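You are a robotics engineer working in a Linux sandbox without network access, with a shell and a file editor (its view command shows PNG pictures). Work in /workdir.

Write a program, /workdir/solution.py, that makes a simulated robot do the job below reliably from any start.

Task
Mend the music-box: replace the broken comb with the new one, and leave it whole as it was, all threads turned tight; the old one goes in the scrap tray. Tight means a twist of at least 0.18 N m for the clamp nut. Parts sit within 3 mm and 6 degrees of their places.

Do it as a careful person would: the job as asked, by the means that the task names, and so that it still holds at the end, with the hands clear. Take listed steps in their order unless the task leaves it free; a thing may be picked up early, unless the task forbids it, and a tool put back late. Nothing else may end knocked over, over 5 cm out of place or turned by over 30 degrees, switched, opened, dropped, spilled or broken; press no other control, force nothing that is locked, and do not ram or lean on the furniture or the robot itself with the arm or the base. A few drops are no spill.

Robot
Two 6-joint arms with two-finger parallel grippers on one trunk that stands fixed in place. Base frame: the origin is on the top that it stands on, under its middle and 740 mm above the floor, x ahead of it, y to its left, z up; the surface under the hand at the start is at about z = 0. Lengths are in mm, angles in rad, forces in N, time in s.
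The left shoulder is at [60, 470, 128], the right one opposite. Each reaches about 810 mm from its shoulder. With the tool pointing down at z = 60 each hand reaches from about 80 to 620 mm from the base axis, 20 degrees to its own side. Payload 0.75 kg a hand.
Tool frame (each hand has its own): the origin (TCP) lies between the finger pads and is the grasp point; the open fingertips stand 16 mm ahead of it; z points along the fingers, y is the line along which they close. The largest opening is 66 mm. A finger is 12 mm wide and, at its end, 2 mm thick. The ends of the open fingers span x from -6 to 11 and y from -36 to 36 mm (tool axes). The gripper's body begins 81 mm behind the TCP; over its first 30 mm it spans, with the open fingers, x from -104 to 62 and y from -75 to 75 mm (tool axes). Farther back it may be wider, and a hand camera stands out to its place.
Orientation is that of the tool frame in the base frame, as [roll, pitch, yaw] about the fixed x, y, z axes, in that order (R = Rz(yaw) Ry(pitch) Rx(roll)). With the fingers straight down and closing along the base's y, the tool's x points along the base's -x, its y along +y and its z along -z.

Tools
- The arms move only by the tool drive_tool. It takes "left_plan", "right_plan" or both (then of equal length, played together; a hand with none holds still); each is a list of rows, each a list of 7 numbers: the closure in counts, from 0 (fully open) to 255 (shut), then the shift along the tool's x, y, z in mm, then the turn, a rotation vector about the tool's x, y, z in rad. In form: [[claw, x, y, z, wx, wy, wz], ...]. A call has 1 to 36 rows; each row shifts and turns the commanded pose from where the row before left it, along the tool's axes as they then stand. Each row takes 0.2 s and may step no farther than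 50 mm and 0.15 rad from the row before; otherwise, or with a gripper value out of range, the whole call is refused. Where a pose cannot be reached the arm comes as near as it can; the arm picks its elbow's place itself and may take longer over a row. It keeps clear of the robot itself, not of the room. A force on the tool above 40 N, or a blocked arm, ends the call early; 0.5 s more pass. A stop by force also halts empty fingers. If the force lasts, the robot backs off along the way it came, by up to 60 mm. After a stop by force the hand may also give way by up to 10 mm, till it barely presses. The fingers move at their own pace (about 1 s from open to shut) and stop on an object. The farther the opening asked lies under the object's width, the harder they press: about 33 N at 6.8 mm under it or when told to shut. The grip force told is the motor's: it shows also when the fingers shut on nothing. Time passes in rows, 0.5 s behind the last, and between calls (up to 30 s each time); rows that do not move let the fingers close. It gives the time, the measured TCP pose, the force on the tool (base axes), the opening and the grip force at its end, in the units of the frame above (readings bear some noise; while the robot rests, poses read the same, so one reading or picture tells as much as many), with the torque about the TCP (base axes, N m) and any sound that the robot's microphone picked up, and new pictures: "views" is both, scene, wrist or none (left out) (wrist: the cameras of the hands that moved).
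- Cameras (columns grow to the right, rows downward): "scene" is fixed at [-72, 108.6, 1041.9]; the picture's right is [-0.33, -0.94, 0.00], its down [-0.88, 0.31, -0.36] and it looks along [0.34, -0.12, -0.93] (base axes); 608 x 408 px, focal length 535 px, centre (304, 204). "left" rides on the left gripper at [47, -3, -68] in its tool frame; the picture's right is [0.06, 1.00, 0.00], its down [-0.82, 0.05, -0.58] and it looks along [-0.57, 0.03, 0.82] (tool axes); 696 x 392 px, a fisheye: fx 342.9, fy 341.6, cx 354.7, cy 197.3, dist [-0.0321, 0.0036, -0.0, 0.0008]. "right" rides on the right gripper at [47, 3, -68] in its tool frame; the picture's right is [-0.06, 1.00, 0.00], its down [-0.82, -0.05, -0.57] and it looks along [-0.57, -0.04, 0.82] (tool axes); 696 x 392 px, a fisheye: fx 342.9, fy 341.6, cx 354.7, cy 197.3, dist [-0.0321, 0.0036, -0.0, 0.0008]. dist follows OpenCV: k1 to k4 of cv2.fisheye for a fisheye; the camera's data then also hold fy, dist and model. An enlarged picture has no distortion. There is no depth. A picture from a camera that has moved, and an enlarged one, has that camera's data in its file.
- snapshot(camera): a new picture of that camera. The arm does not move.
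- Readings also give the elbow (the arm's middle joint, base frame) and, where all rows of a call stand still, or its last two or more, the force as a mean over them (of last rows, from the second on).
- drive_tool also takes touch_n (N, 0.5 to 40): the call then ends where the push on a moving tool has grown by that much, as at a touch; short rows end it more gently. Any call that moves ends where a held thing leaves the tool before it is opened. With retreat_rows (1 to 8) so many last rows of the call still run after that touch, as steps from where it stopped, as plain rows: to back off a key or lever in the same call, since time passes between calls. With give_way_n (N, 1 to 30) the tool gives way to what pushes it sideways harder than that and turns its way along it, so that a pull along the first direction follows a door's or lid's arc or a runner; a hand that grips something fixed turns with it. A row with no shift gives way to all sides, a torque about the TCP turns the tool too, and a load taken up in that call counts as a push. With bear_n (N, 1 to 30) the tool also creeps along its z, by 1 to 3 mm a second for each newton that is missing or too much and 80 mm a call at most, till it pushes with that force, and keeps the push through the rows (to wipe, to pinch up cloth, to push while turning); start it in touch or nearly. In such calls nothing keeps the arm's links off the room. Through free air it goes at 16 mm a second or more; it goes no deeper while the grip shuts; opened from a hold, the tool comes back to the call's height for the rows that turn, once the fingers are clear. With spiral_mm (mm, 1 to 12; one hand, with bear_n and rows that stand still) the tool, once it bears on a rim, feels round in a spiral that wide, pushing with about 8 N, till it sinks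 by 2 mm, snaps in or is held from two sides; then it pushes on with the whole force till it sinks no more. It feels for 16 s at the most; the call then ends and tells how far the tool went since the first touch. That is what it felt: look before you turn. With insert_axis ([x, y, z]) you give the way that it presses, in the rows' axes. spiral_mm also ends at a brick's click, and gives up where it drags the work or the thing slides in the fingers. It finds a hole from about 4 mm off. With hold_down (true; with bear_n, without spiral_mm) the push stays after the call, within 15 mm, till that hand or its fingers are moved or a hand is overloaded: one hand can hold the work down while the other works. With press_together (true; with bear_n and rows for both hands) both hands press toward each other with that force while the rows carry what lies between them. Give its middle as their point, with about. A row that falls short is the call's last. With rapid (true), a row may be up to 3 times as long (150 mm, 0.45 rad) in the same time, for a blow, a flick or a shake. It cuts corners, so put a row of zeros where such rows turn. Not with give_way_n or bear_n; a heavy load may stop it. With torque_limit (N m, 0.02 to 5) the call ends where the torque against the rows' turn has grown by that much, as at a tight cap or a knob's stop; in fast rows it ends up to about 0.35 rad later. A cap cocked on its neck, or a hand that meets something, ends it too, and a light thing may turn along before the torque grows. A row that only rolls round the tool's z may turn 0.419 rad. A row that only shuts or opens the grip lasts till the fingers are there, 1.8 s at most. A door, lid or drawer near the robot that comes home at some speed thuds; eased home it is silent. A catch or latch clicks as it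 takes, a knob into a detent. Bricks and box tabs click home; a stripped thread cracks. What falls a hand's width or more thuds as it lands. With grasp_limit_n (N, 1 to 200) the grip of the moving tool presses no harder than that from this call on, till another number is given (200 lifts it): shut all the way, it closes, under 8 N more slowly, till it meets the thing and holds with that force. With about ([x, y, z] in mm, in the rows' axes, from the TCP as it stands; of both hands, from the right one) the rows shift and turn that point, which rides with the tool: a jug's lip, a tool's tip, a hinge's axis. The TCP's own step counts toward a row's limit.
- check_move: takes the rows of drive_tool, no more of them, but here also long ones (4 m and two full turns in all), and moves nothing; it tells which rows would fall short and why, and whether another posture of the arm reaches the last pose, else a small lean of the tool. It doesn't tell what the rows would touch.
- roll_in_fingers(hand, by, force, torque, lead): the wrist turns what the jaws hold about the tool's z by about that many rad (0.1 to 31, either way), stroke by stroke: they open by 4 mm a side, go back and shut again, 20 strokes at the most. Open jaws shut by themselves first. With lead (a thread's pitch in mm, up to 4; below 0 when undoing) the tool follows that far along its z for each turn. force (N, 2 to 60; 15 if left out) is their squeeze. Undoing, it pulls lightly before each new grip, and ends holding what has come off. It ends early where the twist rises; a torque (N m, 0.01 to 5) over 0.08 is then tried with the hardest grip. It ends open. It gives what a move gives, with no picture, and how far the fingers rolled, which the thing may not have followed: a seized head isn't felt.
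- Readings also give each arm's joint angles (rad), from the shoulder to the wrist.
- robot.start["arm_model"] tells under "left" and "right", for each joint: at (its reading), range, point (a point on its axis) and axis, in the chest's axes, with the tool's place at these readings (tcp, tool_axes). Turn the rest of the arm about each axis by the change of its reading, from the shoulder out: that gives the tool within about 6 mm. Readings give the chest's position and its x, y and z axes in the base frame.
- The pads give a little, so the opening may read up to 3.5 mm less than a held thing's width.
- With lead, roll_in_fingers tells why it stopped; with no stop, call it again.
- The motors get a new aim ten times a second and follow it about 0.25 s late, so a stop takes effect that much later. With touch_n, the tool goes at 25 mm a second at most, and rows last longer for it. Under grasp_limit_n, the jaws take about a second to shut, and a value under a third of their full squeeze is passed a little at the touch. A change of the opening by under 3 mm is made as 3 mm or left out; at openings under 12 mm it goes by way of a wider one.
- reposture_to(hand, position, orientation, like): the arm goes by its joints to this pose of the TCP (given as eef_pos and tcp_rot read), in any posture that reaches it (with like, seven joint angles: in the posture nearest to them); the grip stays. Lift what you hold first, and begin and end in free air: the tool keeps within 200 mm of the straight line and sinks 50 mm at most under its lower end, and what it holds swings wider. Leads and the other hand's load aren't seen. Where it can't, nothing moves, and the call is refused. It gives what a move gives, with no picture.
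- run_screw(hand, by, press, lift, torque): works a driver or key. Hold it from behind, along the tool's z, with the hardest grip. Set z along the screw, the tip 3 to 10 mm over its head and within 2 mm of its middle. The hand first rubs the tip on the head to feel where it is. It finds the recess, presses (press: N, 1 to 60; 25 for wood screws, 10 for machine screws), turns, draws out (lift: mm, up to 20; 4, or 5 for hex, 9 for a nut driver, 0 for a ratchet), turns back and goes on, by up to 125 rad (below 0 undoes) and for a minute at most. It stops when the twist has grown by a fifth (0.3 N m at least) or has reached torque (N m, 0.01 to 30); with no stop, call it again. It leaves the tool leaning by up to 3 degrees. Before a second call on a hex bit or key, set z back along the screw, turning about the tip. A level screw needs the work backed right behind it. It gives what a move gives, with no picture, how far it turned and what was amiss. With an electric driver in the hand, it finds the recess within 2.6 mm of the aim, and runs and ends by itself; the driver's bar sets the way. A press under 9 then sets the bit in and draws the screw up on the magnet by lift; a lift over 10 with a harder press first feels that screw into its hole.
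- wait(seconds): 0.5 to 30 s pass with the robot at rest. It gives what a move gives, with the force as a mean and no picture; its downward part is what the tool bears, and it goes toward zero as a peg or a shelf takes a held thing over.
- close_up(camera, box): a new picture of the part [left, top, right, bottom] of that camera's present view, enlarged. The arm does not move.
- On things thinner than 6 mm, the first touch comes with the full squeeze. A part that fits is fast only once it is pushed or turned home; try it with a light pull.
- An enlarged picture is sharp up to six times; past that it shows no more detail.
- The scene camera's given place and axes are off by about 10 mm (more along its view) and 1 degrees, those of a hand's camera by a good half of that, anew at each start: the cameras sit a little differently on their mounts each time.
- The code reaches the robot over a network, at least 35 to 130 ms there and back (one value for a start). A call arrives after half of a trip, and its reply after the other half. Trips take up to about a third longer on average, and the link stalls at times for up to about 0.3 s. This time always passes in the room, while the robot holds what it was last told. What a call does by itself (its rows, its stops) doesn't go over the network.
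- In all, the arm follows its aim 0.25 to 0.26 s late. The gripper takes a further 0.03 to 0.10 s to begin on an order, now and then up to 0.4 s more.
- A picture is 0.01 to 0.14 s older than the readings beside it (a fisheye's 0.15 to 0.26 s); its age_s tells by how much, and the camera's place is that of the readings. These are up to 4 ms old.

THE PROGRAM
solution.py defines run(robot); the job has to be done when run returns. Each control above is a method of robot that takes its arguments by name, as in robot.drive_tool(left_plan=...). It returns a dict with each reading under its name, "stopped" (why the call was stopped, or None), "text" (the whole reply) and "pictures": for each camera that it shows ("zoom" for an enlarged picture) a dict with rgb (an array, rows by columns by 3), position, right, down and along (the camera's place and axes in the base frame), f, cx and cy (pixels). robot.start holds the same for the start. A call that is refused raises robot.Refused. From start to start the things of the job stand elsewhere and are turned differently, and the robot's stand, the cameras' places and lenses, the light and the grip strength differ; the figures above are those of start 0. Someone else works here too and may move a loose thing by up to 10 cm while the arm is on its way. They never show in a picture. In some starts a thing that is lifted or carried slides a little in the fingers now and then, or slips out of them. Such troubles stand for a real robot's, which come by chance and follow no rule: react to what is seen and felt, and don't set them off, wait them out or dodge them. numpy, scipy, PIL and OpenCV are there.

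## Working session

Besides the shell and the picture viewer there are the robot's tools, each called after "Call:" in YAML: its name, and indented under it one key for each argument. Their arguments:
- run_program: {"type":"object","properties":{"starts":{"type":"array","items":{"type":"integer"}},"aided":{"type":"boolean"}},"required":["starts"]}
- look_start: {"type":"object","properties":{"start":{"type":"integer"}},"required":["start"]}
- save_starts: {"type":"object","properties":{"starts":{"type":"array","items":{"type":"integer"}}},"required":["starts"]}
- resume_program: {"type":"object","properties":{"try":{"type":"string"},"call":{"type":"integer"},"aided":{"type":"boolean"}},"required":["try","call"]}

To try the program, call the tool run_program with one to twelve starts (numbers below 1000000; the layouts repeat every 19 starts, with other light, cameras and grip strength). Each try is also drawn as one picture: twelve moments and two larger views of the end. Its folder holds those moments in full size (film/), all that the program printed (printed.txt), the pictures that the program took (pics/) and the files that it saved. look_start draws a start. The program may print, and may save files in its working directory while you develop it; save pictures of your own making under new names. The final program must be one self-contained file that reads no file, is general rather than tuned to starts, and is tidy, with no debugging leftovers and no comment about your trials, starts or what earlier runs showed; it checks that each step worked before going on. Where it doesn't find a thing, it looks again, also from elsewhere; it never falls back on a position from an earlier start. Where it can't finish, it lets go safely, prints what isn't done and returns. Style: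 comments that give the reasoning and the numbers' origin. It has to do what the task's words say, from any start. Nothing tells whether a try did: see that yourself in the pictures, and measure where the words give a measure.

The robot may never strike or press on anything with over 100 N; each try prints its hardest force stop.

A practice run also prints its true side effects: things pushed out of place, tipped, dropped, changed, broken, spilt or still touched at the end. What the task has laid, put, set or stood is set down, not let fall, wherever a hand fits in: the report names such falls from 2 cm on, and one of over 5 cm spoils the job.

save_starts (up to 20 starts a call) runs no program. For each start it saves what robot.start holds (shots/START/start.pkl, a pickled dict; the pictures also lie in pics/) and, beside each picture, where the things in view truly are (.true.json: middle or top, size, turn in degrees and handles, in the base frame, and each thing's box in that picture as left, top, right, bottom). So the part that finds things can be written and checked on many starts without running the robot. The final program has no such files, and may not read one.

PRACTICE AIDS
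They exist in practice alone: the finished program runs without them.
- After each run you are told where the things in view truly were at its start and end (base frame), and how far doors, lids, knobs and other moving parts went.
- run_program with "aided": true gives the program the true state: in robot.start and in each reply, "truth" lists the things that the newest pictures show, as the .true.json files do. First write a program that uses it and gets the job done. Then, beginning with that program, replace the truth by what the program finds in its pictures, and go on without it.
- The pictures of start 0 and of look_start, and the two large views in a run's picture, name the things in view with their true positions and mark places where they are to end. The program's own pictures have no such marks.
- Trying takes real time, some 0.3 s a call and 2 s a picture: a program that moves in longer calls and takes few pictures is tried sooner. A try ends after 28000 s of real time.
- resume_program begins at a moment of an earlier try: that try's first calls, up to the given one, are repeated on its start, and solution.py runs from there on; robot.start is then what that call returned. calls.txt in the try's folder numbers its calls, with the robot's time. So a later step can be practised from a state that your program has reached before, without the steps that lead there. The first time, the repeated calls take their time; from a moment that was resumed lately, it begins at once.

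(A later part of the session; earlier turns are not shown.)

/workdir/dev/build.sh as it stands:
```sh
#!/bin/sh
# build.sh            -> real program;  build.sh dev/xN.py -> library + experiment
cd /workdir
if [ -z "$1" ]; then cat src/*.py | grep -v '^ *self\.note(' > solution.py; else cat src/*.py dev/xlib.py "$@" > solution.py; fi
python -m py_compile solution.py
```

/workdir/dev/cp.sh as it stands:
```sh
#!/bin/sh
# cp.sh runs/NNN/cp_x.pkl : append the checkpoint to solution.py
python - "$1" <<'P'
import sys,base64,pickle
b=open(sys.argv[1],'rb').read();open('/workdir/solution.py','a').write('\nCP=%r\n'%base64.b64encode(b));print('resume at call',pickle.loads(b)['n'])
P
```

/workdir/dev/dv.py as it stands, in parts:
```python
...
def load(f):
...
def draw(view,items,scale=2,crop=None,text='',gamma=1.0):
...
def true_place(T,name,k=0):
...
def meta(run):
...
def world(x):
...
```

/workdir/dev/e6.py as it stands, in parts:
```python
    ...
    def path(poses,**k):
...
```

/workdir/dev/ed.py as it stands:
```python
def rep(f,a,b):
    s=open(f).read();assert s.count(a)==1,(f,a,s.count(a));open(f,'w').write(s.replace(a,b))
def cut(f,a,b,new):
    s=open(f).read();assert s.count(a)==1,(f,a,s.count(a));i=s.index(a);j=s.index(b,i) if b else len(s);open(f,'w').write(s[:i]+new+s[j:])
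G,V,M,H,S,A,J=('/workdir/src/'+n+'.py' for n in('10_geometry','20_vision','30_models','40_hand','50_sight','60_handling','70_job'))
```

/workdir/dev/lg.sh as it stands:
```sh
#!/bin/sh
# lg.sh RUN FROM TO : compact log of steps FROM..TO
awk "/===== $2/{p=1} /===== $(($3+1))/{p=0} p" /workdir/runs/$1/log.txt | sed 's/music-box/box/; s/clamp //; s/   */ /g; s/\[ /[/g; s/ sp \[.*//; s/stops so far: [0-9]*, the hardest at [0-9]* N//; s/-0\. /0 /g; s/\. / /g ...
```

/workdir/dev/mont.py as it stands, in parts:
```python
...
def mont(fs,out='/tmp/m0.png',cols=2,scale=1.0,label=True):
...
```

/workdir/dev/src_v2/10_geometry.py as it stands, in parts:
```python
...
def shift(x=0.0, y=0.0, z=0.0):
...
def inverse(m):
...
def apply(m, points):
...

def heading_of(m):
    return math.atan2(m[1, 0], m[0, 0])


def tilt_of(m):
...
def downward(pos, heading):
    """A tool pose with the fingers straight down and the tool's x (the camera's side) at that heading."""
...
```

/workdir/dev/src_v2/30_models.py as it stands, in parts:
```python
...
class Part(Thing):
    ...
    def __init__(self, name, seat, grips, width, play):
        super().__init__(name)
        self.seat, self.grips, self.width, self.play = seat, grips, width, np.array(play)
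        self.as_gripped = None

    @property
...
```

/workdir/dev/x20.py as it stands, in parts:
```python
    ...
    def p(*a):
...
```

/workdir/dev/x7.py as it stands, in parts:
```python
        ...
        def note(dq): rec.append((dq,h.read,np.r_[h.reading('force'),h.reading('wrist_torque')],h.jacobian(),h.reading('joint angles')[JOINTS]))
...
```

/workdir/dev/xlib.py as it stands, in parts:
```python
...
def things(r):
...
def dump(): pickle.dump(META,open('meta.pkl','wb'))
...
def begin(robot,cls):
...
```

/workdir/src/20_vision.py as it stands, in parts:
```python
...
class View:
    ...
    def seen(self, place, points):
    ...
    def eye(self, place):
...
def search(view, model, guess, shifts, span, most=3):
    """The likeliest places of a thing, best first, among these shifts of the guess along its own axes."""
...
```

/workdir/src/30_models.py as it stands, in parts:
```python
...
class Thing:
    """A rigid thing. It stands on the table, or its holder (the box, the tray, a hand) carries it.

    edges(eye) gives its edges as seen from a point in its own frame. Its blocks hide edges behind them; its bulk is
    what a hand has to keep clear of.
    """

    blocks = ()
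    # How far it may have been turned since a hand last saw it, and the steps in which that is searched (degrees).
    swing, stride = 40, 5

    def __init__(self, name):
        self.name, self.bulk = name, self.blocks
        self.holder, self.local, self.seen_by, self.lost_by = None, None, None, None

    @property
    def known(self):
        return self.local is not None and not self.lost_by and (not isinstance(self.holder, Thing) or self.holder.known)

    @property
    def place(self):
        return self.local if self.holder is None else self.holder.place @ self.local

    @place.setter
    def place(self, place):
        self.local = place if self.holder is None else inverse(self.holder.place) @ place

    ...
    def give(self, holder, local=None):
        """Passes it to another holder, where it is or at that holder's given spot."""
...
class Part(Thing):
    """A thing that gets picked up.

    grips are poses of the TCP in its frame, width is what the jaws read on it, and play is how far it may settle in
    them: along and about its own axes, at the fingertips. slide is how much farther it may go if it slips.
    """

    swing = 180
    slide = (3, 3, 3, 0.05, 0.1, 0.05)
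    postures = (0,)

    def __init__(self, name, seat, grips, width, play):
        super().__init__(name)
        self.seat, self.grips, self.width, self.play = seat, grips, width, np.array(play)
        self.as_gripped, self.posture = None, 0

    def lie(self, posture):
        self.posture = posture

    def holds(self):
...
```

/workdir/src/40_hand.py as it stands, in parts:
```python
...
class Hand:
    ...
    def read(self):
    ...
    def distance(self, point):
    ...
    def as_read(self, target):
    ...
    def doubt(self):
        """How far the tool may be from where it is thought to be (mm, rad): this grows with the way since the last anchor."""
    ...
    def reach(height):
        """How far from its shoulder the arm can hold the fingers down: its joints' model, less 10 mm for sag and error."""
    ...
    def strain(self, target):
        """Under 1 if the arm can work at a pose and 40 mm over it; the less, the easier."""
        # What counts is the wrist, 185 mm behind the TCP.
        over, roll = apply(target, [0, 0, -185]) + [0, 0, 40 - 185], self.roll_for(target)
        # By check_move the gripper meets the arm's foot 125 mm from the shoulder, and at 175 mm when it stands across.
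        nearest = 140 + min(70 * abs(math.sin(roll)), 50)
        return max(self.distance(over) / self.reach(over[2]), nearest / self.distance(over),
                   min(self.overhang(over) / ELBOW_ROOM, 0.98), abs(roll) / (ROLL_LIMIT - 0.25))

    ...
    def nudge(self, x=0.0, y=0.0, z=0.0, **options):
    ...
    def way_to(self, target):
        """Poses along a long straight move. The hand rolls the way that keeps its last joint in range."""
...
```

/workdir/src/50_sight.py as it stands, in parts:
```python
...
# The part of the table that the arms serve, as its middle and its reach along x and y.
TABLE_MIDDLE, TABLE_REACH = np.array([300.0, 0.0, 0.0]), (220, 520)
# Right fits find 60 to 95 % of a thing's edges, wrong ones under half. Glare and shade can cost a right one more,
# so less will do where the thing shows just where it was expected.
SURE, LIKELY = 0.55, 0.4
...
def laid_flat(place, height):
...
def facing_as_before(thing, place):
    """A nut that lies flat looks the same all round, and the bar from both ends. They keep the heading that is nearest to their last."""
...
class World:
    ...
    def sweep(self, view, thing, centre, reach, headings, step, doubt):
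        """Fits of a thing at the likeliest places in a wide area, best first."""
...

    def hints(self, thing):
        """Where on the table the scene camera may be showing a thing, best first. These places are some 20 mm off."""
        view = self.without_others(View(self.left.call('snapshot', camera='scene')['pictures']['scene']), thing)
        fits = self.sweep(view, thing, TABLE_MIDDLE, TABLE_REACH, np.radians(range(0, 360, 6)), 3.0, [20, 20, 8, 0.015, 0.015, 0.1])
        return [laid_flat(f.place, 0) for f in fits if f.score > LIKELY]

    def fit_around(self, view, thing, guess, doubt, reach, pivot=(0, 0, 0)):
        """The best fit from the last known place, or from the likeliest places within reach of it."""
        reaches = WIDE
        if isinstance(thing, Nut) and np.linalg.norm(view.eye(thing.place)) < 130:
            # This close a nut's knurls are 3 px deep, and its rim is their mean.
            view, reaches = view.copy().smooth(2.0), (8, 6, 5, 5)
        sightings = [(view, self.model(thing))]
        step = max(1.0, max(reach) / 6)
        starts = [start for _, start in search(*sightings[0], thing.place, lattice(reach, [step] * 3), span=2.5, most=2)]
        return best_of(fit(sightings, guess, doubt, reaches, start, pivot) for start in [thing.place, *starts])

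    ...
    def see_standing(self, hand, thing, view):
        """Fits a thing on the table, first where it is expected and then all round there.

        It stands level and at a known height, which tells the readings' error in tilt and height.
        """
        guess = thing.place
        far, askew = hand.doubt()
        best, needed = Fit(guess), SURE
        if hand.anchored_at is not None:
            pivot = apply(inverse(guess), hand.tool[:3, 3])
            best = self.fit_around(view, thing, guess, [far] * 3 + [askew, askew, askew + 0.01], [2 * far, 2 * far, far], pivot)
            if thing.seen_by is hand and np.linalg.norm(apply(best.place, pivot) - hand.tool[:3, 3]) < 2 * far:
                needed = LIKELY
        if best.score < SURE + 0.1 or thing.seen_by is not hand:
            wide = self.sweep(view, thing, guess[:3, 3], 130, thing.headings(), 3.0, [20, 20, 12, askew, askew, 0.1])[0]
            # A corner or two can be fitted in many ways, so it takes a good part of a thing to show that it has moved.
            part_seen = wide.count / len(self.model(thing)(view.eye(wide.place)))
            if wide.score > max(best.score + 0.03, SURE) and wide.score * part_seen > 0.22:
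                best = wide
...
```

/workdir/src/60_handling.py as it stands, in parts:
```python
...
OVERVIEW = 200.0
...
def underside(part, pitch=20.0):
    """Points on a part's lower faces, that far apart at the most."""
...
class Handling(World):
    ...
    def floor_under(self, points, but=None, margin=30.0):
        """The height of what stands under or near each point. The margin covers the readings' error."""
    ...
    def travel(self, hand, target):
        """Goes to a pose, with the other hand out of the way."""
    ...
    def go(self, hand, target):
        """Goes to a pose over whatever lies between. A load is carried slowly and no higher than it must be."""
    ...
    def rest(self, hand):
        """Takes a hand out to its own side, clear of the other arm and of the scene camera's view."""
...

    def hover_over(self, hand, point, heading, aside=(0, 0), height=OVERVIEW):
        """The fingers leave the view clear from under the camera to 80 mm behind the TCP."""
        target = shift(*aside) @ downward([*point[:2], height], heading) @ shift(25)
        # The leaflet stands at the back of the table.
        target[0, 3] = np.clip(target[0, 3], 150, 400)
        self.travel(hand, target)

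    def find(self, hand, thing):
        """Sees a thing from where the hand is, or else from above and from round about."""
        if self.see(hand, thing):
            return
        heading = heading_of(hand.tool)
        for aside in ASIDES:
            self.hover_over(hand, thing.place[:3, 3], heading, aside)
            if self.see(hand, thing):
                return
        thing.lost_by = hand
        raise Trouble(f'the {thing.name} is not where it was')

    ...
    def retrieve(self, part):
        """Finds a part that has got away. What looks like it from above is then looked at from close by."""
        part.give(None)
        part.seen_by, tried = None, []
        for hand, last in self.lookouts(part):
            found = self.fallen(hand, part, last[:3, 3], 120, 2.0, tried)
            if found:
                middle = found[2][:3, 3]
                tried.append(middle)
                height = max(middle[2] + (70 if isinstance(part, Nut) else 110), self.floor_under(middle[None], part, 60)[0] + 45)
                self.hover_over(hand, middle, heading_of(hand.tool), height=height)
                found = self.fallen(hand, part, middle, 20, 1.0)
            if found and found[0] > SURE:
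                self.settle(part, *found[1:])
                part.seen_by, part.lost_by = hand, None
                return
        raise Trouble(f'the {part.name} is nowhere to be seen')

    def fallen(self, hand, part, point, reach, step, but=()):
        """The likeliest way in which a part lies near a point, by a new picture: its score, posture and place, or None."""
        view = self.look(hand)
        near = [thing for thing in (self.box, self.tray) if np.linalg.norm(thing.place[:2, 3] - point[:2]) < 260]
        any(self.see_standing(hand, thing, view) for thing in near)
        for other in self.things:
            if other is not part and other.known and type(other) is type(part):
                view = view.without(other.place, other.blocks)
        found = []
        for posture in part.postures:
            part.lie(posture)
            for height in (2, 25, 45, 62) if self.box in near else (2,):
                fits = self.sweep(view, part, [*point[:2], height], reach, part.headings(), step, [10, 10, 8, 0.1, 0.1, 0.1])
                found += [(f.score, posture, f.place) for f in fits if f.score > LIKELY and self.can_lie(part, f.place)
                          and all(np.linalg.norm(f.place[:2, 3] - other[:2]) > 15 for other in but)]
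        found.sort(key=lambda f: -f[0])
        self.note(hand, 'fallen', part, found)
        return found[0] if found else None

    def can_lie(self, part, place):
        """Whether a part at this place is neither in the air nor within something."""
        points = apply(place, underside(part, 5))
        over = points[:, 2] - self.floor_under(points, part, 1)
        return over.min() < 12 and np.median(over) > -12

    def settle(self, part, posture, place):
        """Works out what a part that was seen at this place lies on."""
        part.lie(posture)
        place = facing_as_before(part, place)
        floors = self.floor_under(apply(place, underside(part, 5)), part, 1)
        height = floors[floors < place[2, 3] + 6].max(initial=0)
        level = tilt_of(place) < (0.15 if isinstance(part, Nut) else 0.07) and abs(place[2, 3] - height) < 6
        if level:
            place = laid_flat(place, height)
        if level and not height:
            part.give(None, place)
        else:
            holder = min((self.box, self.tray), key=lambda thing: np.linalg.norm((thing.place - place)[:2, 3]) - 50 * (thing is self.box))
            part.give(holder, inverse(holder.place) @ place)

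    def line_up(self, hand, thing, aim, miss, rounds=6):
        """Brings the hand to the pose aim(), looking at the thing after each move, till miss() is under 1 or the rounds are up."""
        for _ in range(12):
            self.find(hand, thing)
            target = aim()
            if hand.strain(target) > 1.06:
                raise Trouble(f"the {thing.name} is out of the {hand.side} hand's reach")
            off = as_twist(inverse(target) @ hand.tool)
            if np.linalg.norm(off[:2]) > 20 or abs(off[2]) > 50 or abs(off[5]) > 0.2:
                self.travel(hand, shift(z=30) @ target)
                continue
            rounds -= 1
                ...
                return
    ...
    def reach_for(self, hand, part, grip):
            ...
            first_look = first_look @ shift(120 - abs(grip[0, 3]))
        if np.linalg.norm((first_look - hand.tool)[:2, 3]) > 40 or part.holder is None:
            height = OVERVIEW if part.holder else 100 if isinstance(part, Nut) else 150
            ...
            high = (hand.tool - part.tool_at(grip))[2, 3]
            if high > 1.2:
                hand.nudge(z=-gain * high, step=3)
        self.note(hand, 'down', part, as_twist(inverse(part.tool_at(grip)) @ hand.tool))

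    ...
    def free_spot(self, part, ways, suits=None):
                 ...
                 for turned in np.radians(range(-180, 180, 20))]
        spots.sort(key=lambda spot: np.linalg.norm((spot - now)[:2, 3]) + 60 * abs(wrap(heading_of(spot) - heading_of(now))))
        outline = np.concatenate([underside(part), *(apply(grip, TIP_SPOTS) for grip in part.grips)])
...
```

View /tmp/m0.png

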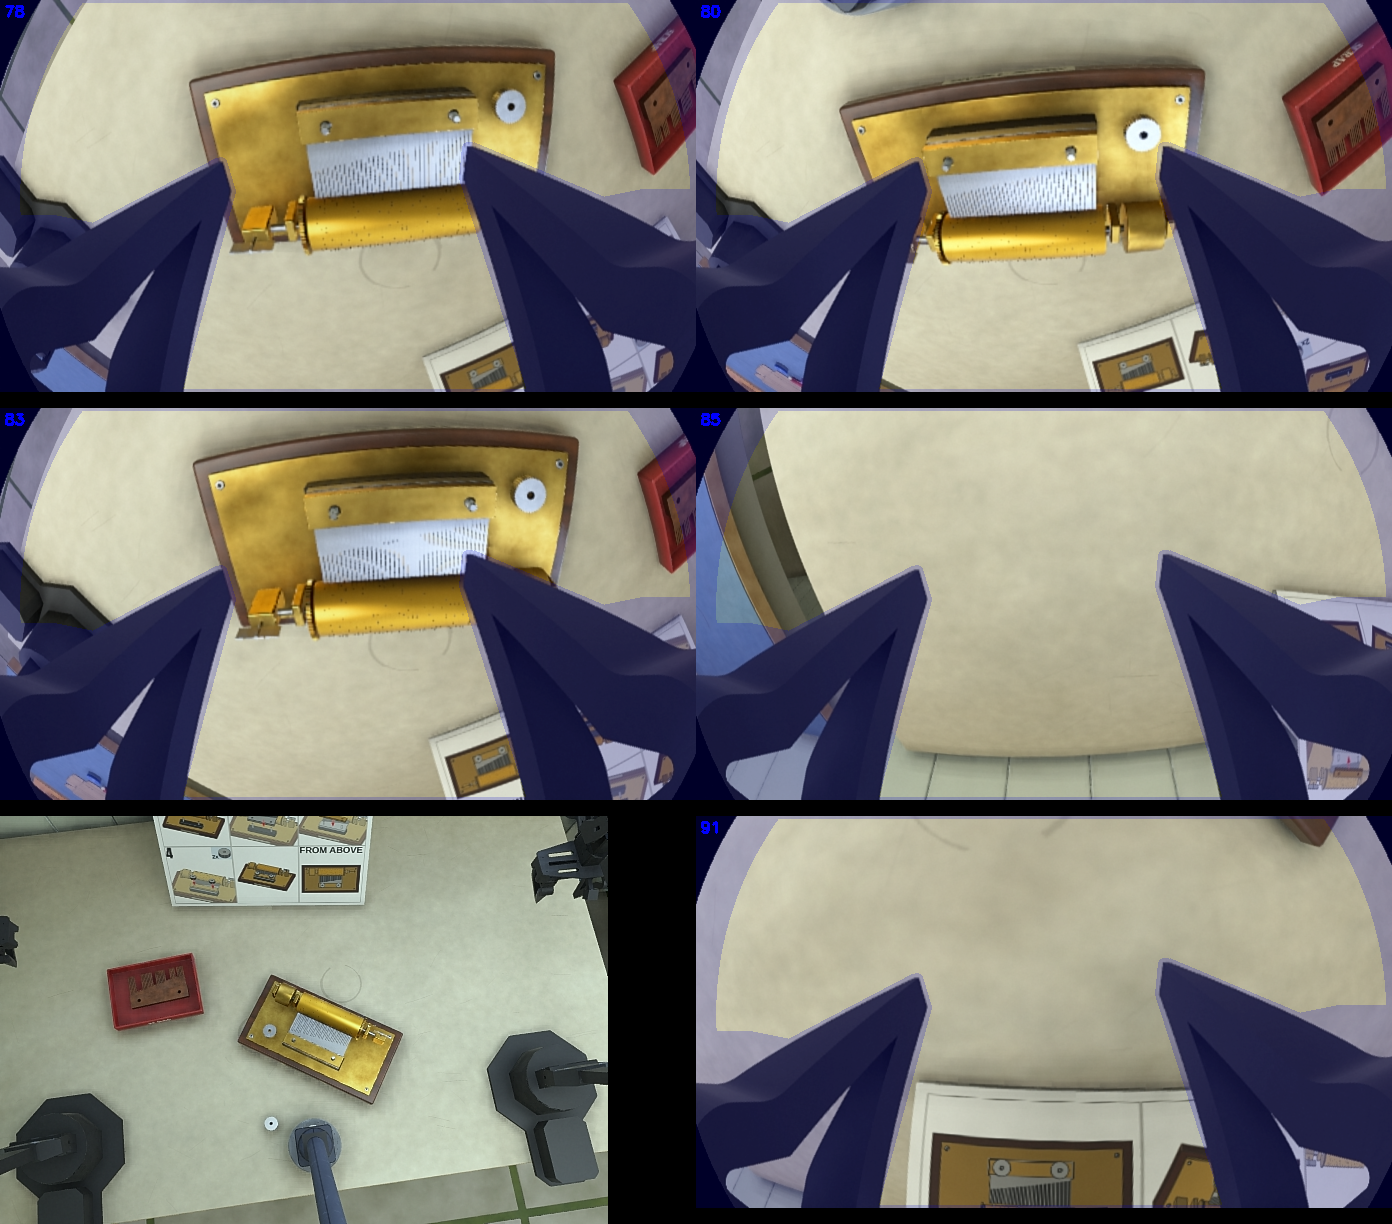

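```bash
cd /workdir && python - <<'E'
exec(open('dev/ed.py').read())
# postures on every thing
rep(M,"""    swing, stride = 40, 5

    def __init__(self, name):
        self.name, self.bulk = name, self.blocks
        self.holder, self.local, self.seen_by, self.lost_by = None, None, None, None
""","""    swing, stride = 40, 5
    postures = (0,)

    def __init__(self, name):
        self.name, self.bulk, self.posture = name, self.blocks, 0
        self.holder, self.local, self.seen_by, self.lost_by = None, None, None, None

    def lie(self, posture):
        self.posture = posture
""")
rep(M,"""    slide = (3, 3, 3, 0.05, 0.1, 0.05)
    postures = (0,)
""","""    slide = (3, 3, 3, 0.05, 0.1, 0.05)
""")
rep(M,"""        self.as_gripped, self.posture = None, 0

    def lie(self, posture):
        self.posture = posture
""","""        self.as_gripped = None
""")
rep(S,"np.array([300.0, 0.0, 0.0]), (220, 520)","np.array([230.0, 0.0, 0.0]), (290, 520)")
cut(S,"        fits = self.sweep(view, thing, TABLE_MIDDLE","    def fit_around","""        fits = []
        for posture in thing.postures:
            thing.lie(posture)
            headings = np.radians(range(0, 360 if thing.swing else 1, max(thing.stride, 6)))
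            fits += self.sweep(view, thing, TABLE_MIDDLE, TABLE_REACH, headings, 3.0, [20, 20, 8, 0.015, 0.015, 0.1])
        places = []
        for f in sorted(fits, key=lambda f: -f.score):
            if f.score > LIKELY and f.place[0, 3] < LEAFLET and not (thing.postures[1:] and any(apart(f.place, other) < 15 for other in places)):
                places.append(laid_flat(f.place, 0))
        return places

""")
rep(S,"# Right fits find","# The leaflet, with its pictures of the parts, stands beyond this x.\nLEAFLET = 470.0\n# Right fits find")
rep(G,"def heading_of(m):","def apart(a, b):\n    \"\"\"The level distance between two poses.\"\"\"\n    return np.linalg.norm(a[:2, 3] - b[:2, 3])\n\n\ndef heading_of(m):")
E
cat > /tmp/t.py <<'E'
exec(open('dev/dv.py').read())
import time
M=meta('034_start12');x=M[83];w=world(x);n=w.nuts[1];n.lost_by=w.right
pic=load(sorted(glob.glob('runs/034_start12/pics/*scene.png'))[-1])
w.left.call=lambda *a,**k:{'pictures':{'scene':pic}}
sw=w.sweep
def s2(*a):
    f=sw(*a);print(n.posture,[(round(k.score,2),k.place[:3,3].round()) for k in f]);return f
w.sweep=s2
t=time.time();print([p[:2,3] for p in w.hints(n)],time.time()-t)
E
python /tmp/t.py
```

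```text
0 [(np.float64(0.91), array([66., 74., -2.])), (np.float64(0.57), array([ 49., -16.,   0.])), (np.float64(0.4), array([48.,  6.,  0.])), (np.float64(0.36), array([-20.,  18.,  -0.])), (np.float64(0.32), array([-11.,  19.,   0.])), (np.float64(0.26), array([  -7., -445.,    0.]))]
1 [(np.float64(0.34), array([ 29., -42.,  -0.])), (np.float64(0.24), array([-9., 29.,  0.])), (np.float64(0.23), array([ -7., -41.,   0.])), (np.float64(0.22), array([  15., -481.,    0.])), (np.float64(0.2), array([  1., 467.,   0.])), (np.float64(0.14), array([  8., -54.,   0.]))]
2 [(np.float64(0.68), array([66., 75., -2.])), (np.float64(0.42), array([-30.,  16.,   1.])), (np.float64(0.39), array([52.,  2.,  0.])), (np.float64(0.3), array([45., 28., -0.])), (np.float64(0.17), array([  -3., -442.,    0.])), (np.float64(0.17), array([ -2., 477.,   0.]))]
[array([65.53, 74.32]), array([ 49.11, -16.2 ]), array([-30.44,  15.72]), array([47.6 ,  5.76])] 0.9182162284851074
```

```bash
cd /workdir && python - <<'E'
exec(open('dev/ed.py').read())
rep(S,"f.place[0, 3] < LEAFLET and not (thing.postures[1:] and any(apart(f.place, other) < 15 for other in places))","self.on_table(f.place) and all(apart(f.place, other) > 15 for other in places)")
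rep(S,"# The leaflet, with its pictures of the parts, stands beyond this x.\nLEAFLET = 470.0\n","")
rep(S,"    def hints(self, thing):","""    def on_table(self, place):
        \"\"\"Whether a place is off the round feet of the trunk and the arms, and short of the leaflet with its pictures of the parts.\"\"\"
        return np.hypot(*place[:2, 3]) > 60 and min(hand.distance(place[:3, 3]) for hand in self.hands) > 110 and place[0, 3] < 470

    def hints(self, thing):""")
# a nut does not tell tilt
rep(S,"""        far, askew = hand.doubt()
        best, needed""","""        far, askew = hand.doubt()
        if isinstance(thing, Nut):
            # It is too small to tell a tilt.
            askew = 0.004
        best, needed""")
rep(S,"[askew, askew, askew + 0.01]","[askew, askew, askew + (0.05 if thing.posture == 1 else 0.01)]")
rep(H,"""        return max(self.distance(over) / self.reach(over[2]), nearest / self.distance(over),
""","""        # The trunk is a post on the base axis.
        post = apply(inverse(target), [0, 0, target[2, 3] + 100])[:2]
        beside = np.linalg.norm(post - post.clip((-104, -75), (62, 75)))
        return max(self.distance(over) / self.reach(over[2]), nearest / self.distance(over), 25 / (beside + 1),
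""")
cut(A,"    def hover_over","    def find(",'''    def hover_over(self, hand, point, heading, aside=(0, 0), height=OVERVIEW):
        """The fingers leave the view clear from under the camera to 80 mm behind the TCP."""
        if np.hypot(*point[:2]) < 130:
            heading = math.atan2(point[1], point[0])
        target = shift(*aside) @ downward([*point[:2], height], heading) @ shift(25)
        # It keeps off the trunk and the leaflet.
        target[:2, 3] *= max(1, 150 / np.hypot(*target[:2, 3]))
        target[0, 3] = min(target[0, 3], 400)
        self.travel(hand, target)

''')
cut(A,"        found = []\n        for posture in part.postures","    def line_up",'''        found = []
        for posture in part.postures:
            part.lie(posture)
            for height in (2, 25, 45, 62) if self.box in near else (2,):
                fits = self.sweep(view, part, [*point[:2], height], reach, part.headings(), step, [10, 10, 8, 0.1, 0.1, 0.1])
                # Of two fits that are as good, the one that leans less is the likelier.
                found += [(f.score - 0.2 * tilt_of(f.place), posture, f.place) for f in fits if f.score > LIKELY
                          and self.can_lie(part, f.place) and all(apart(f.place, other) > 15 for other in but)]
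        found.sort(key=lambda f: -f[0])
        self.note(hand, 'fallen', part, found)
        return found[0] if found else None

    def lies_free(self, part, place):
        return not self.floor_under(apply(place, underside(part, 5)), part, 4).any()

    def can_lie(self, part, place):
        """Whether a part at this place is neither in the air nor within something, and has something to lean on if it leans."""
        points = apply(place, underside(part, 5))
        over = points[:, 2] - self.floor_under(points, part, 1)
        return self.on_table(place) and over.min() < 15 and np.median(over) > -15 and tilt_of(place) < (0.25 if self.lies_free(part, place) else 0.9)

    def settle(self, part, posture, place):
        """Works out what a part that was seen at this place lies on."""
        part.lie(posture)
        place = facing_as_before(part, place)
        floors = self.floor_under(apply(place, underside(part, 5)), part, 1)
        height = floors[floors < place[2, 3] + 6].max(initial=0)
        level = tilt_of(place) < (0.15 if isinstance(part, Nut) else 0.07) and abs(place[2, 3] - height) < 6
        if level and not height or self.lies_free(part, place):
            part.give(None, laid_flat(place, 0))
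        else:
            holder = min((self.box, self.tray), key=lambda thing: apart(thing.place, place) - 50 * (thing is self.box))
            part.give(holder, inverse(holder.place) @ (laid_flat(place, height) if level else place))

''')
rep(A,"                tried.append(middle)\n","                tried.append(found[2])\n")
rep(A,"""            if high > 1.2:
                hand.nudge(z=-gain * high, step=3)
""","""            if high > 1.2 and hand.nudge(z=-gain * high, step=3, touch_n=10.0):
                hand.nudge(z=2)
                break
""")
rep(A,"np.linalg.norm((first_look - hand.tool)[:2, 3]) > 40","apart(first_look, hand.tool) > 40")
rep(A,"np.linalg.norm((spot - now)[:2, 3])","apart(spot, now)")
E
python dev/plan.py | cut -c1-150 | head -8
cat > dev/x21.py <<'E'
def run(robot):
    w,X=begin(robot,Job);h=w.left
    w.rest(w.right)
    w.go(h,downward([120,200,150],math.pi))
    for hd in (0,45,90,135,180,225):
        out=[]
        for r in (150,130,120,110,100,90,80,70):
            t=downward([r*math.cos(1.),r*math.sin(1.),25],1.+math.radians(hd))
            rows=h.rows([h.as_read(p) for p in h.way_to(shift(z=100)@t)[::4]+[shift(z=100)@t,t]],400,1.)
            x=robot.check_move(left_plan=rows)['text']
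            out.append(f"{r}:{'body' if 'body' in x else 'short' if 'short' in x else 'ok'}({h.strain(t):.2f})")
        print(hd,*out)
    print(x)
E
sh dev/build.sh dev/x21.py && sh dev/cp.sh runs/029_start12/cp_7.pkl
```

```text
0 l0.85 | r0.74 | bar r0.76 d157 | bro l0.81 | new r0.71 | room5 | flip rr [ 130. -200.] -1.5 | room5 | flip rr [ 130. -200.] -1.5 1.9s
1 l0.71 | l0.83 | bar l0.72 d111 | bro l0.80 | new r0.98 | room5 | flip ll [170. 240.] -1.1 | room5 | flip rr [ 210. -160.] -1.6 1.8s
2 l0.63 | l0.85 | bar r0.97 d258 | bro l0.80 | new r0.92 | room5 | flip lr [ 210. -100.] -1.1 | room5 | flip rr [ 210. -120.] -1.1 10.1s
3 r0.71 | r0.70 | bar r0.77 d93 | RELAY r0.92 [130.  80.] -159 | bro l0.71 | new r0.92 | room5 | flip ll [290. 100.] -1.9 | room5 | there is no room t
4 r0.90 | r0.68 | bar r0.71 d134 | bro l0.96 | new r0.83 | room5 | flip rr [ 210. -320.] -1.3 | room5 | flip rr [ 210. -320.] -1.3 2.8s
5 l0.87 | r0.78 | bar r0.80 d137 | bro l0.94 | new r0.75 | room5 | flip rr [ 150. -200.] -1.7 | room5 | flip rr [ 190. -240.] -1.1 2.5s
6 r0.84 | r0.69 | bar r0.70 d112 | bro l0.97 | new r0.85 | room5 | flip rr [ 190. -240.] -1.7 | room5 | flip rr [ 210. -280.] -1.2 2.2s
7 l0.77 | r0.85 | bar l0.79 d141 | bro l0.77 | new r0.82 | room5 | there is no room to put the left nut down 11.9s
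resume at call 383
```

Call:
resume_program:
  try: "029_start12"
  call: 383
  aided: true

```text
start 12: the program ran to its end; ended at 583 s after 49 calls; force stops 0; side effects: none; picture: runs/035_start12/film.png
truly, at the start (base frame, mm): musical box middle [213.0, -53.0, 40.0], turned -124.0 degrees; new comb middle [338.0, -339.0, 5.0], turned -47.0 degrees; clamp bar middle [183.0, -33.0, 56.0], turned -124.0 degrees; clamp nut middle [206.0, 2.0, 67.0], turned -124.0 degrees; clamp nut middle [159.0, -68.0, 67.0], turned -124.0 degrees; broken comb middle [200.0, -45.0, 47.0], turned -124.0 degrees; scrap tray inside top [354.0, 283.0, 4.0], turned -86.0 degrees; scrap tray middle [354.0, 283.0, 13.0], turned -86.0 degrees; leaflet middle [616.0, 15.0, 133.0], turned -97.0 degrees
truly, at the end (base frame, mm): musical box middle [210.0, -42.0, 40.0], turned -123.0 degrees; new comb middle [198.0, -34.0, 47.0], turned -123.0 degrees; clamp bar middle [179.0, -22.0, 56.0], turned -123.0 degrees; clamp nut middle [232.0, 57.0, 33.0], turned -101.0 degrees; clamp nut middle [126.0, -104.0, 33.0], turned -168.0 degrees; broken comb middle [364.0, 278.0, 9.0], turned -85.0 degrees; scrap tray inside top [354.0, 283.0, 4.0], turned -86.0 degrees; scrap tray middle [354.0, 283.0, 13.0], turned -86.0 degrees
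0 150:ok(0.60) 130:ok(0.93) 120:body(1.47) 110:body(3.57) 100:body(25.00) 90:body(25.00) 80:body(25.00) 70:body(25.00)
45 150:ok(0.78) 130:ok(1.39) 120:ok(2.30) 110:ok(6.61) 100:ok(25.00) 90:ok(25.00) 80:body(25.00) 70:body(25.00)
90 150:ok(0.60) 130:ok(0.62) 120:ok(0.64) 110:ok(0.69) 100:ok(0.96) 90:body(1.56) 80:body(4.17) 70:body(25.00)
135 150:ok(0.62) 130:ok(0.71) 120:ok(0.97) 110:ok(1.47) 100:ok(2.57) 90:ok(9.47) 80:body(25.00) 70:body(25.00)
180 150:ok(0.90) 130:ok(0.91) 120:ok(0.91) 110:ok(0.92) 100:ok(0.92) 90:ok(0.93) 80:ok(1.32) 70:body(2.78)
225 150:ok(1.07) 130:ok(1.06) 120:ok(1.05) 110:ok(1.47) 100:ok(2.57) 90:ok(9.47) 80:body(25.00) 70:body(25.00)
left hand would fall short: row 13 (row 13: the arm would meet the robot's body; short by 34.0 mm and 0.0 rad; no clear posture reaches the last pose from here)
```

```bash
cd /workdir && python - <<'E'
exec(open('dev/ed.py').read())
rep(H,"""        # The trunk is a post on the base axis.
        post = apply(inverse(target), [0, 0, target[2, 3] + 100])[:2]
        beside = np.linalg.norm(post - post.clip((-104, -75), (62, 75)))
""","""        # Likewise it meets the trunk, a post on the base axis, when the middle of its body is 100 mm from there.
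        body = apply(target, [-25, 0, -100])
""")
rep(H,"25 / (beside + 1),","103 / np.hypot(*body[:2]),")
E
python dev/plan.py | cut -c1-190 | sed 's/| room5//g'
sed -i 's/^SEED,ROUNDS=.*/SEED,ROUNDS=2,6/' dev/x20.py; sh dev/build.sh dev/x20.py && sh dev/cp.sh runs/029_start12/cp_7.pkl
```

```text
0 l0.85 | r0.74 | bar r0.76 d157 | bro l0.81 | new r0.71  | flip rr [ 130. -200.] -1.5  | flip rr [ 130. -200.] -1.5 1.9s
1 l0.71 | l0.83 | bar l0.72 d111 | bro l0.80 | new r0.98  | flip ll [170. 240.] -1.1  | flip rr [ 190. -100.] -1.7 1.6s
2 l0.63 | l0.85 | bar r0.97 d258 | bro l0.80 | new r0.92  | flip lr [ 210. -100.] -1.1  | flip rr [ 210. -120.] -1.1 9.5s
3 r0.71 | r0.70 | bar r0.77 d93 | RELAY r0.92 [130.  80.] -159 | bro l0.71 | new r0.92  | flip rl [230.  60.] 1.1  | flip rl [230.  60.] 1.1 18.4s
4 r0.90 | r0.68 | bar r0.71 d134 | bro l0.96 | new r0.83  | flip rr [ 210. -320.] -1.3  | flip rr [ 210. -320.] -1.3 2.7s
5 l0.87 | r0.78 | bar r0.80 d137 | bro l0.94 | new r0.75  | flip rr [ 150. -200.] -1.7  | flip rr [ 190. -240.] -1.1 2.4s
6 r0.84 | r0.69 | bar r0.70 d112 | bro l0.97 | new r0.85  | flip rr [ 190. -240.] -1.7  | flip rr [ 210. -280.] -1.2 2.1s
7 l0.77 | r0.85 | bar l0.79 d141 | bro l0.77 | new r0.82  | there is no room to put the left nut down 10.8s
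8 l0.83 | r0.81 | bar l0.85 d190 | bro l0.79 | new r0.93  | flip ll [130. 180.] 1.9  | flip rr [ 210. -220.] -1.1 1.4s
9 r0.85 | r0.75 | bar r0.76 d121 | bro l0.93 | new r0.97  | flip rr [ 190. -200.] -1.8  | flip rr [ 230. -220.] -1.3 2.2s
10 l0.86 | r0.81 | bar l0.88 d137 | bro l0.84 | RELAY r0.96 [ 230. -320.] 20 | new r0.92  | flip ll [170. 120.] 1.9  | flip rr [ 210. -220.] -1.3 1.3s
11 l0.86 | r0.87 | bar r0.87 d118 | bro l0.83 | new r0.85  | flip rr [ 110. -160.] -1.0  | flip rr [ 250. -160.] -1.3 1.9s
12 l0.87 | r0.74 | bar l0.88 d173 | bro l0.85 | new r0.75  | flip ll [150. 160.] 1.7  | flip rr [ 230. -320.] -1.6 2.1s
13 l0.85 | r0.79 | bar l0.86 d157 | bro l0.83 | new r0.76  | flip rr [ 110. -220.] -1.7  | flip rr [ 110. -220.] -1.7 2.6s
14 r0.77 | r0.60 | bar r0.75 d106 | bro l0.97 | new r0.89  | flip rr [ 270. -380.] -1.4  | flip rr [ 270. -380.] -1.4 6.2s
15 r0.91 | r0.74 | bar l0.94 d159 | bro l0.91 | new r1.00  | flip ll [190. 100.] 1.5  | flip rr [ 250. -340.] -1.3 1.8s
16 l0.82 | r0.78 | bar r0.79 d149 | bro l0.83 | new r0.89  | flip ll [110. 220.] 1.9  | flip rr [ 150. -200.] -1.4 1.2s
17 l0.82 | r0.79 | bar r0.81 d197 | bro l0.79 | RELAY r0.86 [ 250. -280.] -40 | new r0.86  | flip rr [ 210. -240.] -0.9  | flip rr [ 210. -240.] -0.9 2.8s
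18 l0.96 | r0.82 | bar r0.83 d113 | bro l0.93 | new r0.79  | flip rr [ 130. -160.] -1.0  | flip rr [ 250. -220.] -1.3 1.7s
resume at call 383
```

Call:
resume_program:
  try: "029_start12"
  call: 383
  aided: true

```text
start 12: the program ran to its end; ended at 1231 s after 491 calls; force stops 0; side effects: none; picture: runs/036_start12/film.png
truly, at the start (base frame, mm): musical box middle [213.0, -53.0, 40.0], turned -124.0 degrees; new comb middle [338.0, -339.0, 5.0], turned -47.0 degrees; clamp bar middle [183.0, -33.0, 56.0], turned -124.0 degrees; clamp nut middle [206.0, 2.0, 67.0], turned -124.0 degrees; clamp nut middle [159.0, -68.0, 67.0], turned -124.0 degrees; broken comb middle [200.0, -45.0, 47.0], turned -124.0 degrees; scrap tray inside top [354.0, 283.0, 4.0], turned -86.0 degrees; scrap tray middle [354.0, 283.0, 13.0], turned -86.0 degrees; leaflet middle [616.0, 15.0, 133.0], turned -97.0 degrees
truly, at the end (base frame, mm): musical box middle [208.0, -43.0, 40.0], turned -124.0 degrees; new comb middle [197.0, -35.0, 47.0], turned -124.0 degrees; clamp bar middle [178.0, -23.0, 56.0], turned -124.0 degrees; clamp nut middle [231.0, 56.0, 33.0], turned -101.0 degrees; clamp nut middle [192.0, -87.0, 64.0], turned -118.0 degrees; broken comb middle [364.0, 278.0, 9.0], turned -85.0 degrees; scrap tray inside top [354.0, 283.0, 4.0], turned -86.0 degrees; scrap tray middle [354.0, 283.0, 13.0], turned -86.0 degrees; leaflet middle [616.0, 15.0, 133.0], turned -97.0 degrees
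[@411] dropped from [-10.   3.  36.]
[@418] found p 0 holder music-box [ 163.  -39.   60.   -0.   -0. -121.] truth [([232.0, 57.0, 33.0], 0), ([162.0, -42.0, 67.0], 0)]
[@476] dropped from [15. 23. 24.]
[@542] Trouble: the right nut is nowhere to be seen.
[@555] found p 1 holder music-box [ 208. -140.   49.    0.    0.  -75.] truth [([232.0, 57.0, 33.0], 0), ([193.0, -86.0, 64.0], 90)]
[@621] Trouble: the right hand does not get to the right nut.
[@663] Trouble: the jaws shut to 0.0 mm on the right nut.
[@698] Trouble: the jaws shut to 0.0 mm on the right nut.
[@770] Trouble: the right hand does not get to the right nut.
[@787] Trouble: the jaws shut to 0.0 mm on the right nut.
[@822] Trouble: the jaws shut to 0.0 mm on the right nut.
[@851] Trouble: the jaws shut to 0.0 mm on the right nut.
[@874] CRASH ValueError('cannot reshape array of size 0 into shape (0,newaxis,2)')
```

```bash
cd /workdir && sh dev/lg.sh 036_start12 1 1 | grep -E 'fallen|!!' | cut -c1-170 | head -40; tail -12 runs/036_start12/log.txt | cut -c1-150; python - <<'E'
exec(open('dev/dv.py').read())
M=meta('036_start12');out=[]
idx=[i for i,x in enumerate(M) if 'fallen' in x][2:8]
for i in idx:
    x=M[i];v=x['view'];c=v.seen(np.eye(4),np.array([[193,-86,64.]]))[0];r=90
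    c=np.clip(c,r,[696-r,392-r])
    out.append(draw(v,[],2.5,(c[0]-r,c[1]-r,c[0]+r,c[1]+r),str(i)))
mont(out,cols=3)
E
```

```text
 #15 fallen l right nut | 0.82 p0 [150 113 0.] h-122 t2 | 0.67 p2 [148 111 14.] h-122 t4 | 0.50 p0 [274 26 41.] h-122 t13
 #16 fallen l right nut | 0.83 p0 [148 110 7.] h-122 t4 | 0.82 p0 [149 111 4.] h-122 t2 | 0.76 p0 [146 108 10.] h-122 t6
!!!! dropped from [15 23 24.]
 #22 fallen l right nut | 0.57 p0 [185 -88 61.] h-122 t4 | 0.54 p0 [188 -91 55.] h-122 t3 | 0.50 p2 [202 -80 49.] h-122 t4
 #23 fallen l right nut | 0.46 p1 [187 -107 67.] h-90 t3 | 0.45 p1 [188 -108 66.] h-94 t5 | 0.44 p0 [188 -96 56.] h-122 t6
 #24 fallen l right nut
 #25 fallen l right nut | 0.49 p0 [185 -134 47.] h-122 t3 | 0.41 p0 [186 -105 57.] h-122 t3 | 0.40 p0 [196 -170 25.] h-122 t1
 #26 fallen l right nut | 0.47 p0 [196 -121 58.] h-122 t2 | 0.44 p1 [188 -120 56.] h-67 t3 | 0.43 p0 [194 -133 61.] h-122 t1
 #27 fallen l right nut
 #28 fallen r right nut
 #29 fallen r right nut
 #30 fallen r right nut
 #31 fallen r right nut
 #32 fallen r right nut
 #33 fallen r right nut
 #34 fallen l right nut | 0.45 p0 [282 44 54.] h-122 t11 | 0.45 p2 [287 37 63.] h-122 t4 | 0.41 p2 [284 42 56.] h-122 t11
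 #35 fallen l right nut | 0.45 p1 [286 28 62.] h172 t1 | 0.41 p1 [281 26 61.] h137 t0
 #36 fallen l right nut
 #37 fallen l right nut | 0.41 p0 [289 267 -2.] h-122 t8 | 0.40 p0 [286 301 4.] h-122 t2 | 0.39 p0 [290 285 -2.] h-122 t5
 #38 fallen l right nut
 #39 fallen l right nut
 #40 fallen l right nut
 #41 fallen l right nut
!!!! Trouble: the right nut is nowhere to be seen.
 #42 fallen l right nut | 0.52 p0 [168 -161 66.] h-122 t4 | 0.49 p0 [186 -90 59.] h-123 t5 | 0.48 p0 [177 -86 59.] h-122 t4
 #43 fallen l right nut | 0.47 p0 [176 -143 45.] h-122 t0 | 0.44 p1 [181 -136 53.] h178 t10 | 0.44 p2 [183 -142 61.] h-122 t3
 #44 fallen l right nut | 0.51 p2 [204 -155 19.] h-122 t4 | 0.44 p0 [199 -174 23.] h-122 t5 | 0.43 p1 [184 21 24.] h73 t3
 #45 fallen l right nut | 0.59 p1 [208 -140 49.] h-75 t0 | 0.58 p1 [229 -140 20.] h-30 t4 | 0.56 p1 [221 -144 29.] h157 t3
!!!! found p 1 holder box [208 -140 49 0 0 -75.] truth [([232.0, 57.0, 33.0], 0), ([193.0, -86.0, 64.0], 90)]
                                    ~~~~~~^^^^^^^^^^^^^^^^^^^^^^^^^^^^^^^^^^^^^^^^^^^^^^^^^^^^^^^^^^^^^^^^^^^^^^^^^^
  File "solution.py", line 358, in search
    weight = view.shows(at) * edges.weight[:, None]
             ~~~~~~~~~~^^^^
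  File "solution.py", line 248, in shows
    return self.sample(self.clear, pixels, nearest=True) > 0
           ~~~~~~~~~~~^^^^^^^^^^^^^^^^^^^^^^^^^^^^^^^^^^
  File "solution.py", line 243, in sample
    grid = pixels.reshape(len(pixels), -1, 2).astype(np.float32)
           ~~~~~~~~~~~~~~^^^^^^^^^^^^^^^^^^^^
ValueError: cannot reshape array of size 0 into shape (0,newaxis,2)
```

View /tmp/m0.png

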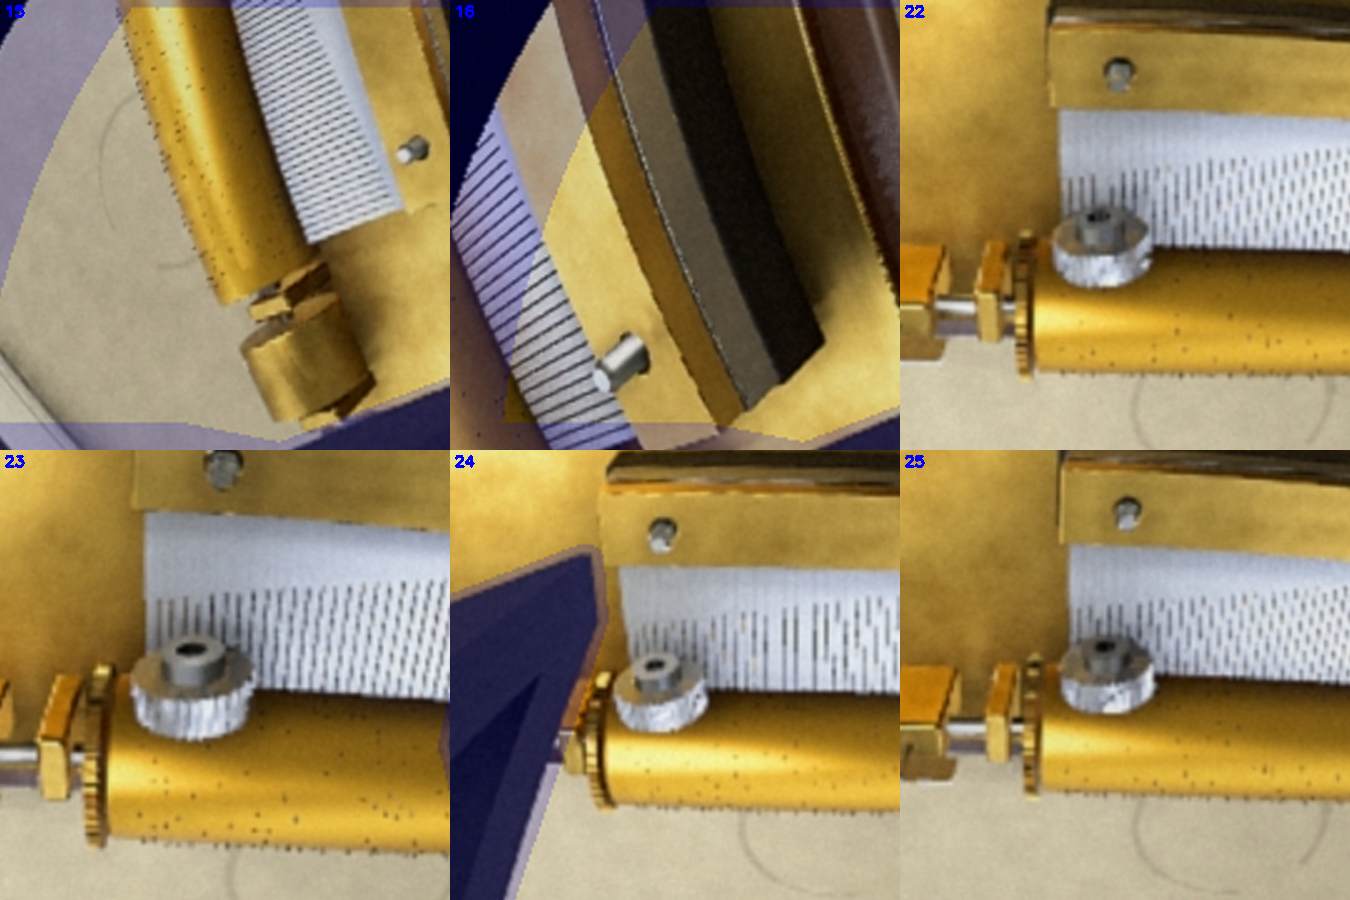

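```bash
cd /workdir
cat > dev/fb_make.py <<'E'
# collects the 'fallen' views of the given runs into dev/fb.pkl
exec(open('dev/dv.py').read())
import os
D=pickle.load(open('dev/fb.pkl','rb')) if os.path.exists('dev/fb.pkl') else {}
for run in sys.argv[1:]:
    M=pickle.load(open(f'runs/{run}/meta.pkl','rb'));T={};
    for i,x in enumerate(M):
        now={}
        for t in x['truth'] or []: now.setdefault(t['name'],[]).append(t)
        T.update(now)
        if 'fallen' not in x: continue
        k=x['fallen'][0];x=dict(x);w=world(x);part=w.things[k]
        for j,p,s in x['fits']:
            if j<2 and s>.55: x['camera']=w.things[j].place@inverse(p)@x['camera'];break
        name='clamp nut' if 'nut' in part.name else part.name
        m=w.box.place@inverse(true_place(T,'musical box')) if 'musical box' in T else np.eye(4)
        others=[o.place for o in w.things if o is not part and type(o) is type(part) and o.known]
        c=[(apply(m,t['centre']),t['tilt']) for t in now.get(name,[])]
        c=[a for a in c if 'nut' not in name or all(np.linalg.norm(a[0][:2]-o[:2,3])>15 for o in others)]
        x['true']=c[0] if c else None;x['k']=k;x['truth']=None
        D[run,i]=x
        print(run,i,x['true'] and (x['true'][0].round(),x['true'][1]),round(x['tool'][2,3]),end=' ; ')
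pickle.dump(D,open('dev/fb.pkl','wb'))
E
python dev/fb_make.py 034_start12 036_start12 | sed 's/array//g; s/_start12//g; s/  */ /g'
```

```text
034 8 (([178., -68., 60.]), 12) 208 ; 034 9 (([178., -69., 60.]), 12) 128 ; 034 17 (([ 302., -130., 7.]), 0) 208 ; 034 18 (([ 306., -132., 7.]), 0) 75 ; 034 27 (([ 306., -128., 7.]), 0) 200 ; 034 28 (([ 306., -130., 7.]), 0) 70 ; 034 34 (([203., -71., 59.]), 180) 210 ; 034 35 (([203., -73., 59.]), 180) 127 ; 034 43 None 203 ; 034 44 None 80 ; 034 45 None 199 ; 034 46 None 69 ; 034 52 (([ 253., -290., 13.]), 90) 203 ; 034 53 (([ 253., -290., 13.]), 90) 79 ; 034 61 (([ 252., -288., 7.]), 0) 202 ; 034 62 (([ 252., -288., 7.]), 0) 87 ; 034 70 (([ 255., -286., 7.]), 0) 202 ; 034 71 (([ 255., -286., 7.]), 0) 80 ; 034 78 (([53., 78., 7.]), 0) 210 ; 034 79 (([51., 75., 7.]), 0) 132 ; 034 80 (([55., 78., 7.]), 0) 195 ; 034 81 (([54., 77., 7.]), 0) 195 ; 034 82 (([51., 75., 7.]), 0) 135 ; 034 83 (([53., 79., 7.]), 0) 195 ; 034 84 (([53., 79., 7.]), 0) 201 ; 034 85 (([53., 79., 7.]), 0) 197 ; 034 86 (([51., 74., 7.]), 0) 199 ; 034 87 (([51., 74., 7.]), 0) 199 ; 034 88 (([54., 75., 7.]), 0) 201 ; 034 89 (([51., 74., 7.]), 0) 130 ; 034 90 (([54., 77., 7.]), 0) 197 ; 034 91 (([54., 77., 7.]), 0) 88 ; 036 7 (([164., -39., 67.]), 0) 200 ; 036 8 (([162., -38., 67.]), 0) 132 ; 036 15 (([151., 111., 7.]), 0) 206 ; 036 16 (([152., 110., 7.]), 0) 75 ; 036 22 (([188., -90., 64.]), 90) 189 ; 036 23 (([190., -93., 64.]), 90) 148 ; 036 24 (([188., -89., 64.]), 90) 187 ; 036 25 (([187., -89., 64.]), 90) 201 ; 036 26 (([189., -94., 64.]), 90) 136 ; 036 27 (([187., -90., 64.]), 90) 201 ; 036 28 (([187., -90., 64.]), 90) 201 ; 036 29 (([187., -90., 64.]), 90) 198 ; 036 30 (([187., -87., 64.]), 90) 200 ; 036 31 (([187., -87., 64.]), 90) 200 ; 036 32 (([196.,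 -85., 64.]), 90) 199 ; 036 33 (([194., -87., 64.]), 90) 201 ; 036 34 (([193., -91., 64.]), 90) 199 ; 036 35 (([195., -95., 64.]), 90) 125 ; 036 36 (([200., -95., 64.]), 90) 195 ; 036 37 (([200., -95., 64.]), 90) 198 ; 036 38 (([200., -95., 64.]), 90) 74 ; 036 39 (([200., -95., 64.]), 90) 196 ; 036 40 (([200., -95., 64.]), 90) 200 ; 036 41 (([200., -95., 64.]), 90) 200 ; 036 42 (([188., -91., 64.]), 90) 194 ; 036 43 (([188., -92., 64.]), 90) 139 ; 036 44 (([190., -89., 64.]), 90) 189 ; 036 45 (([189., -93., 64.]), 90) 140 ; 
```

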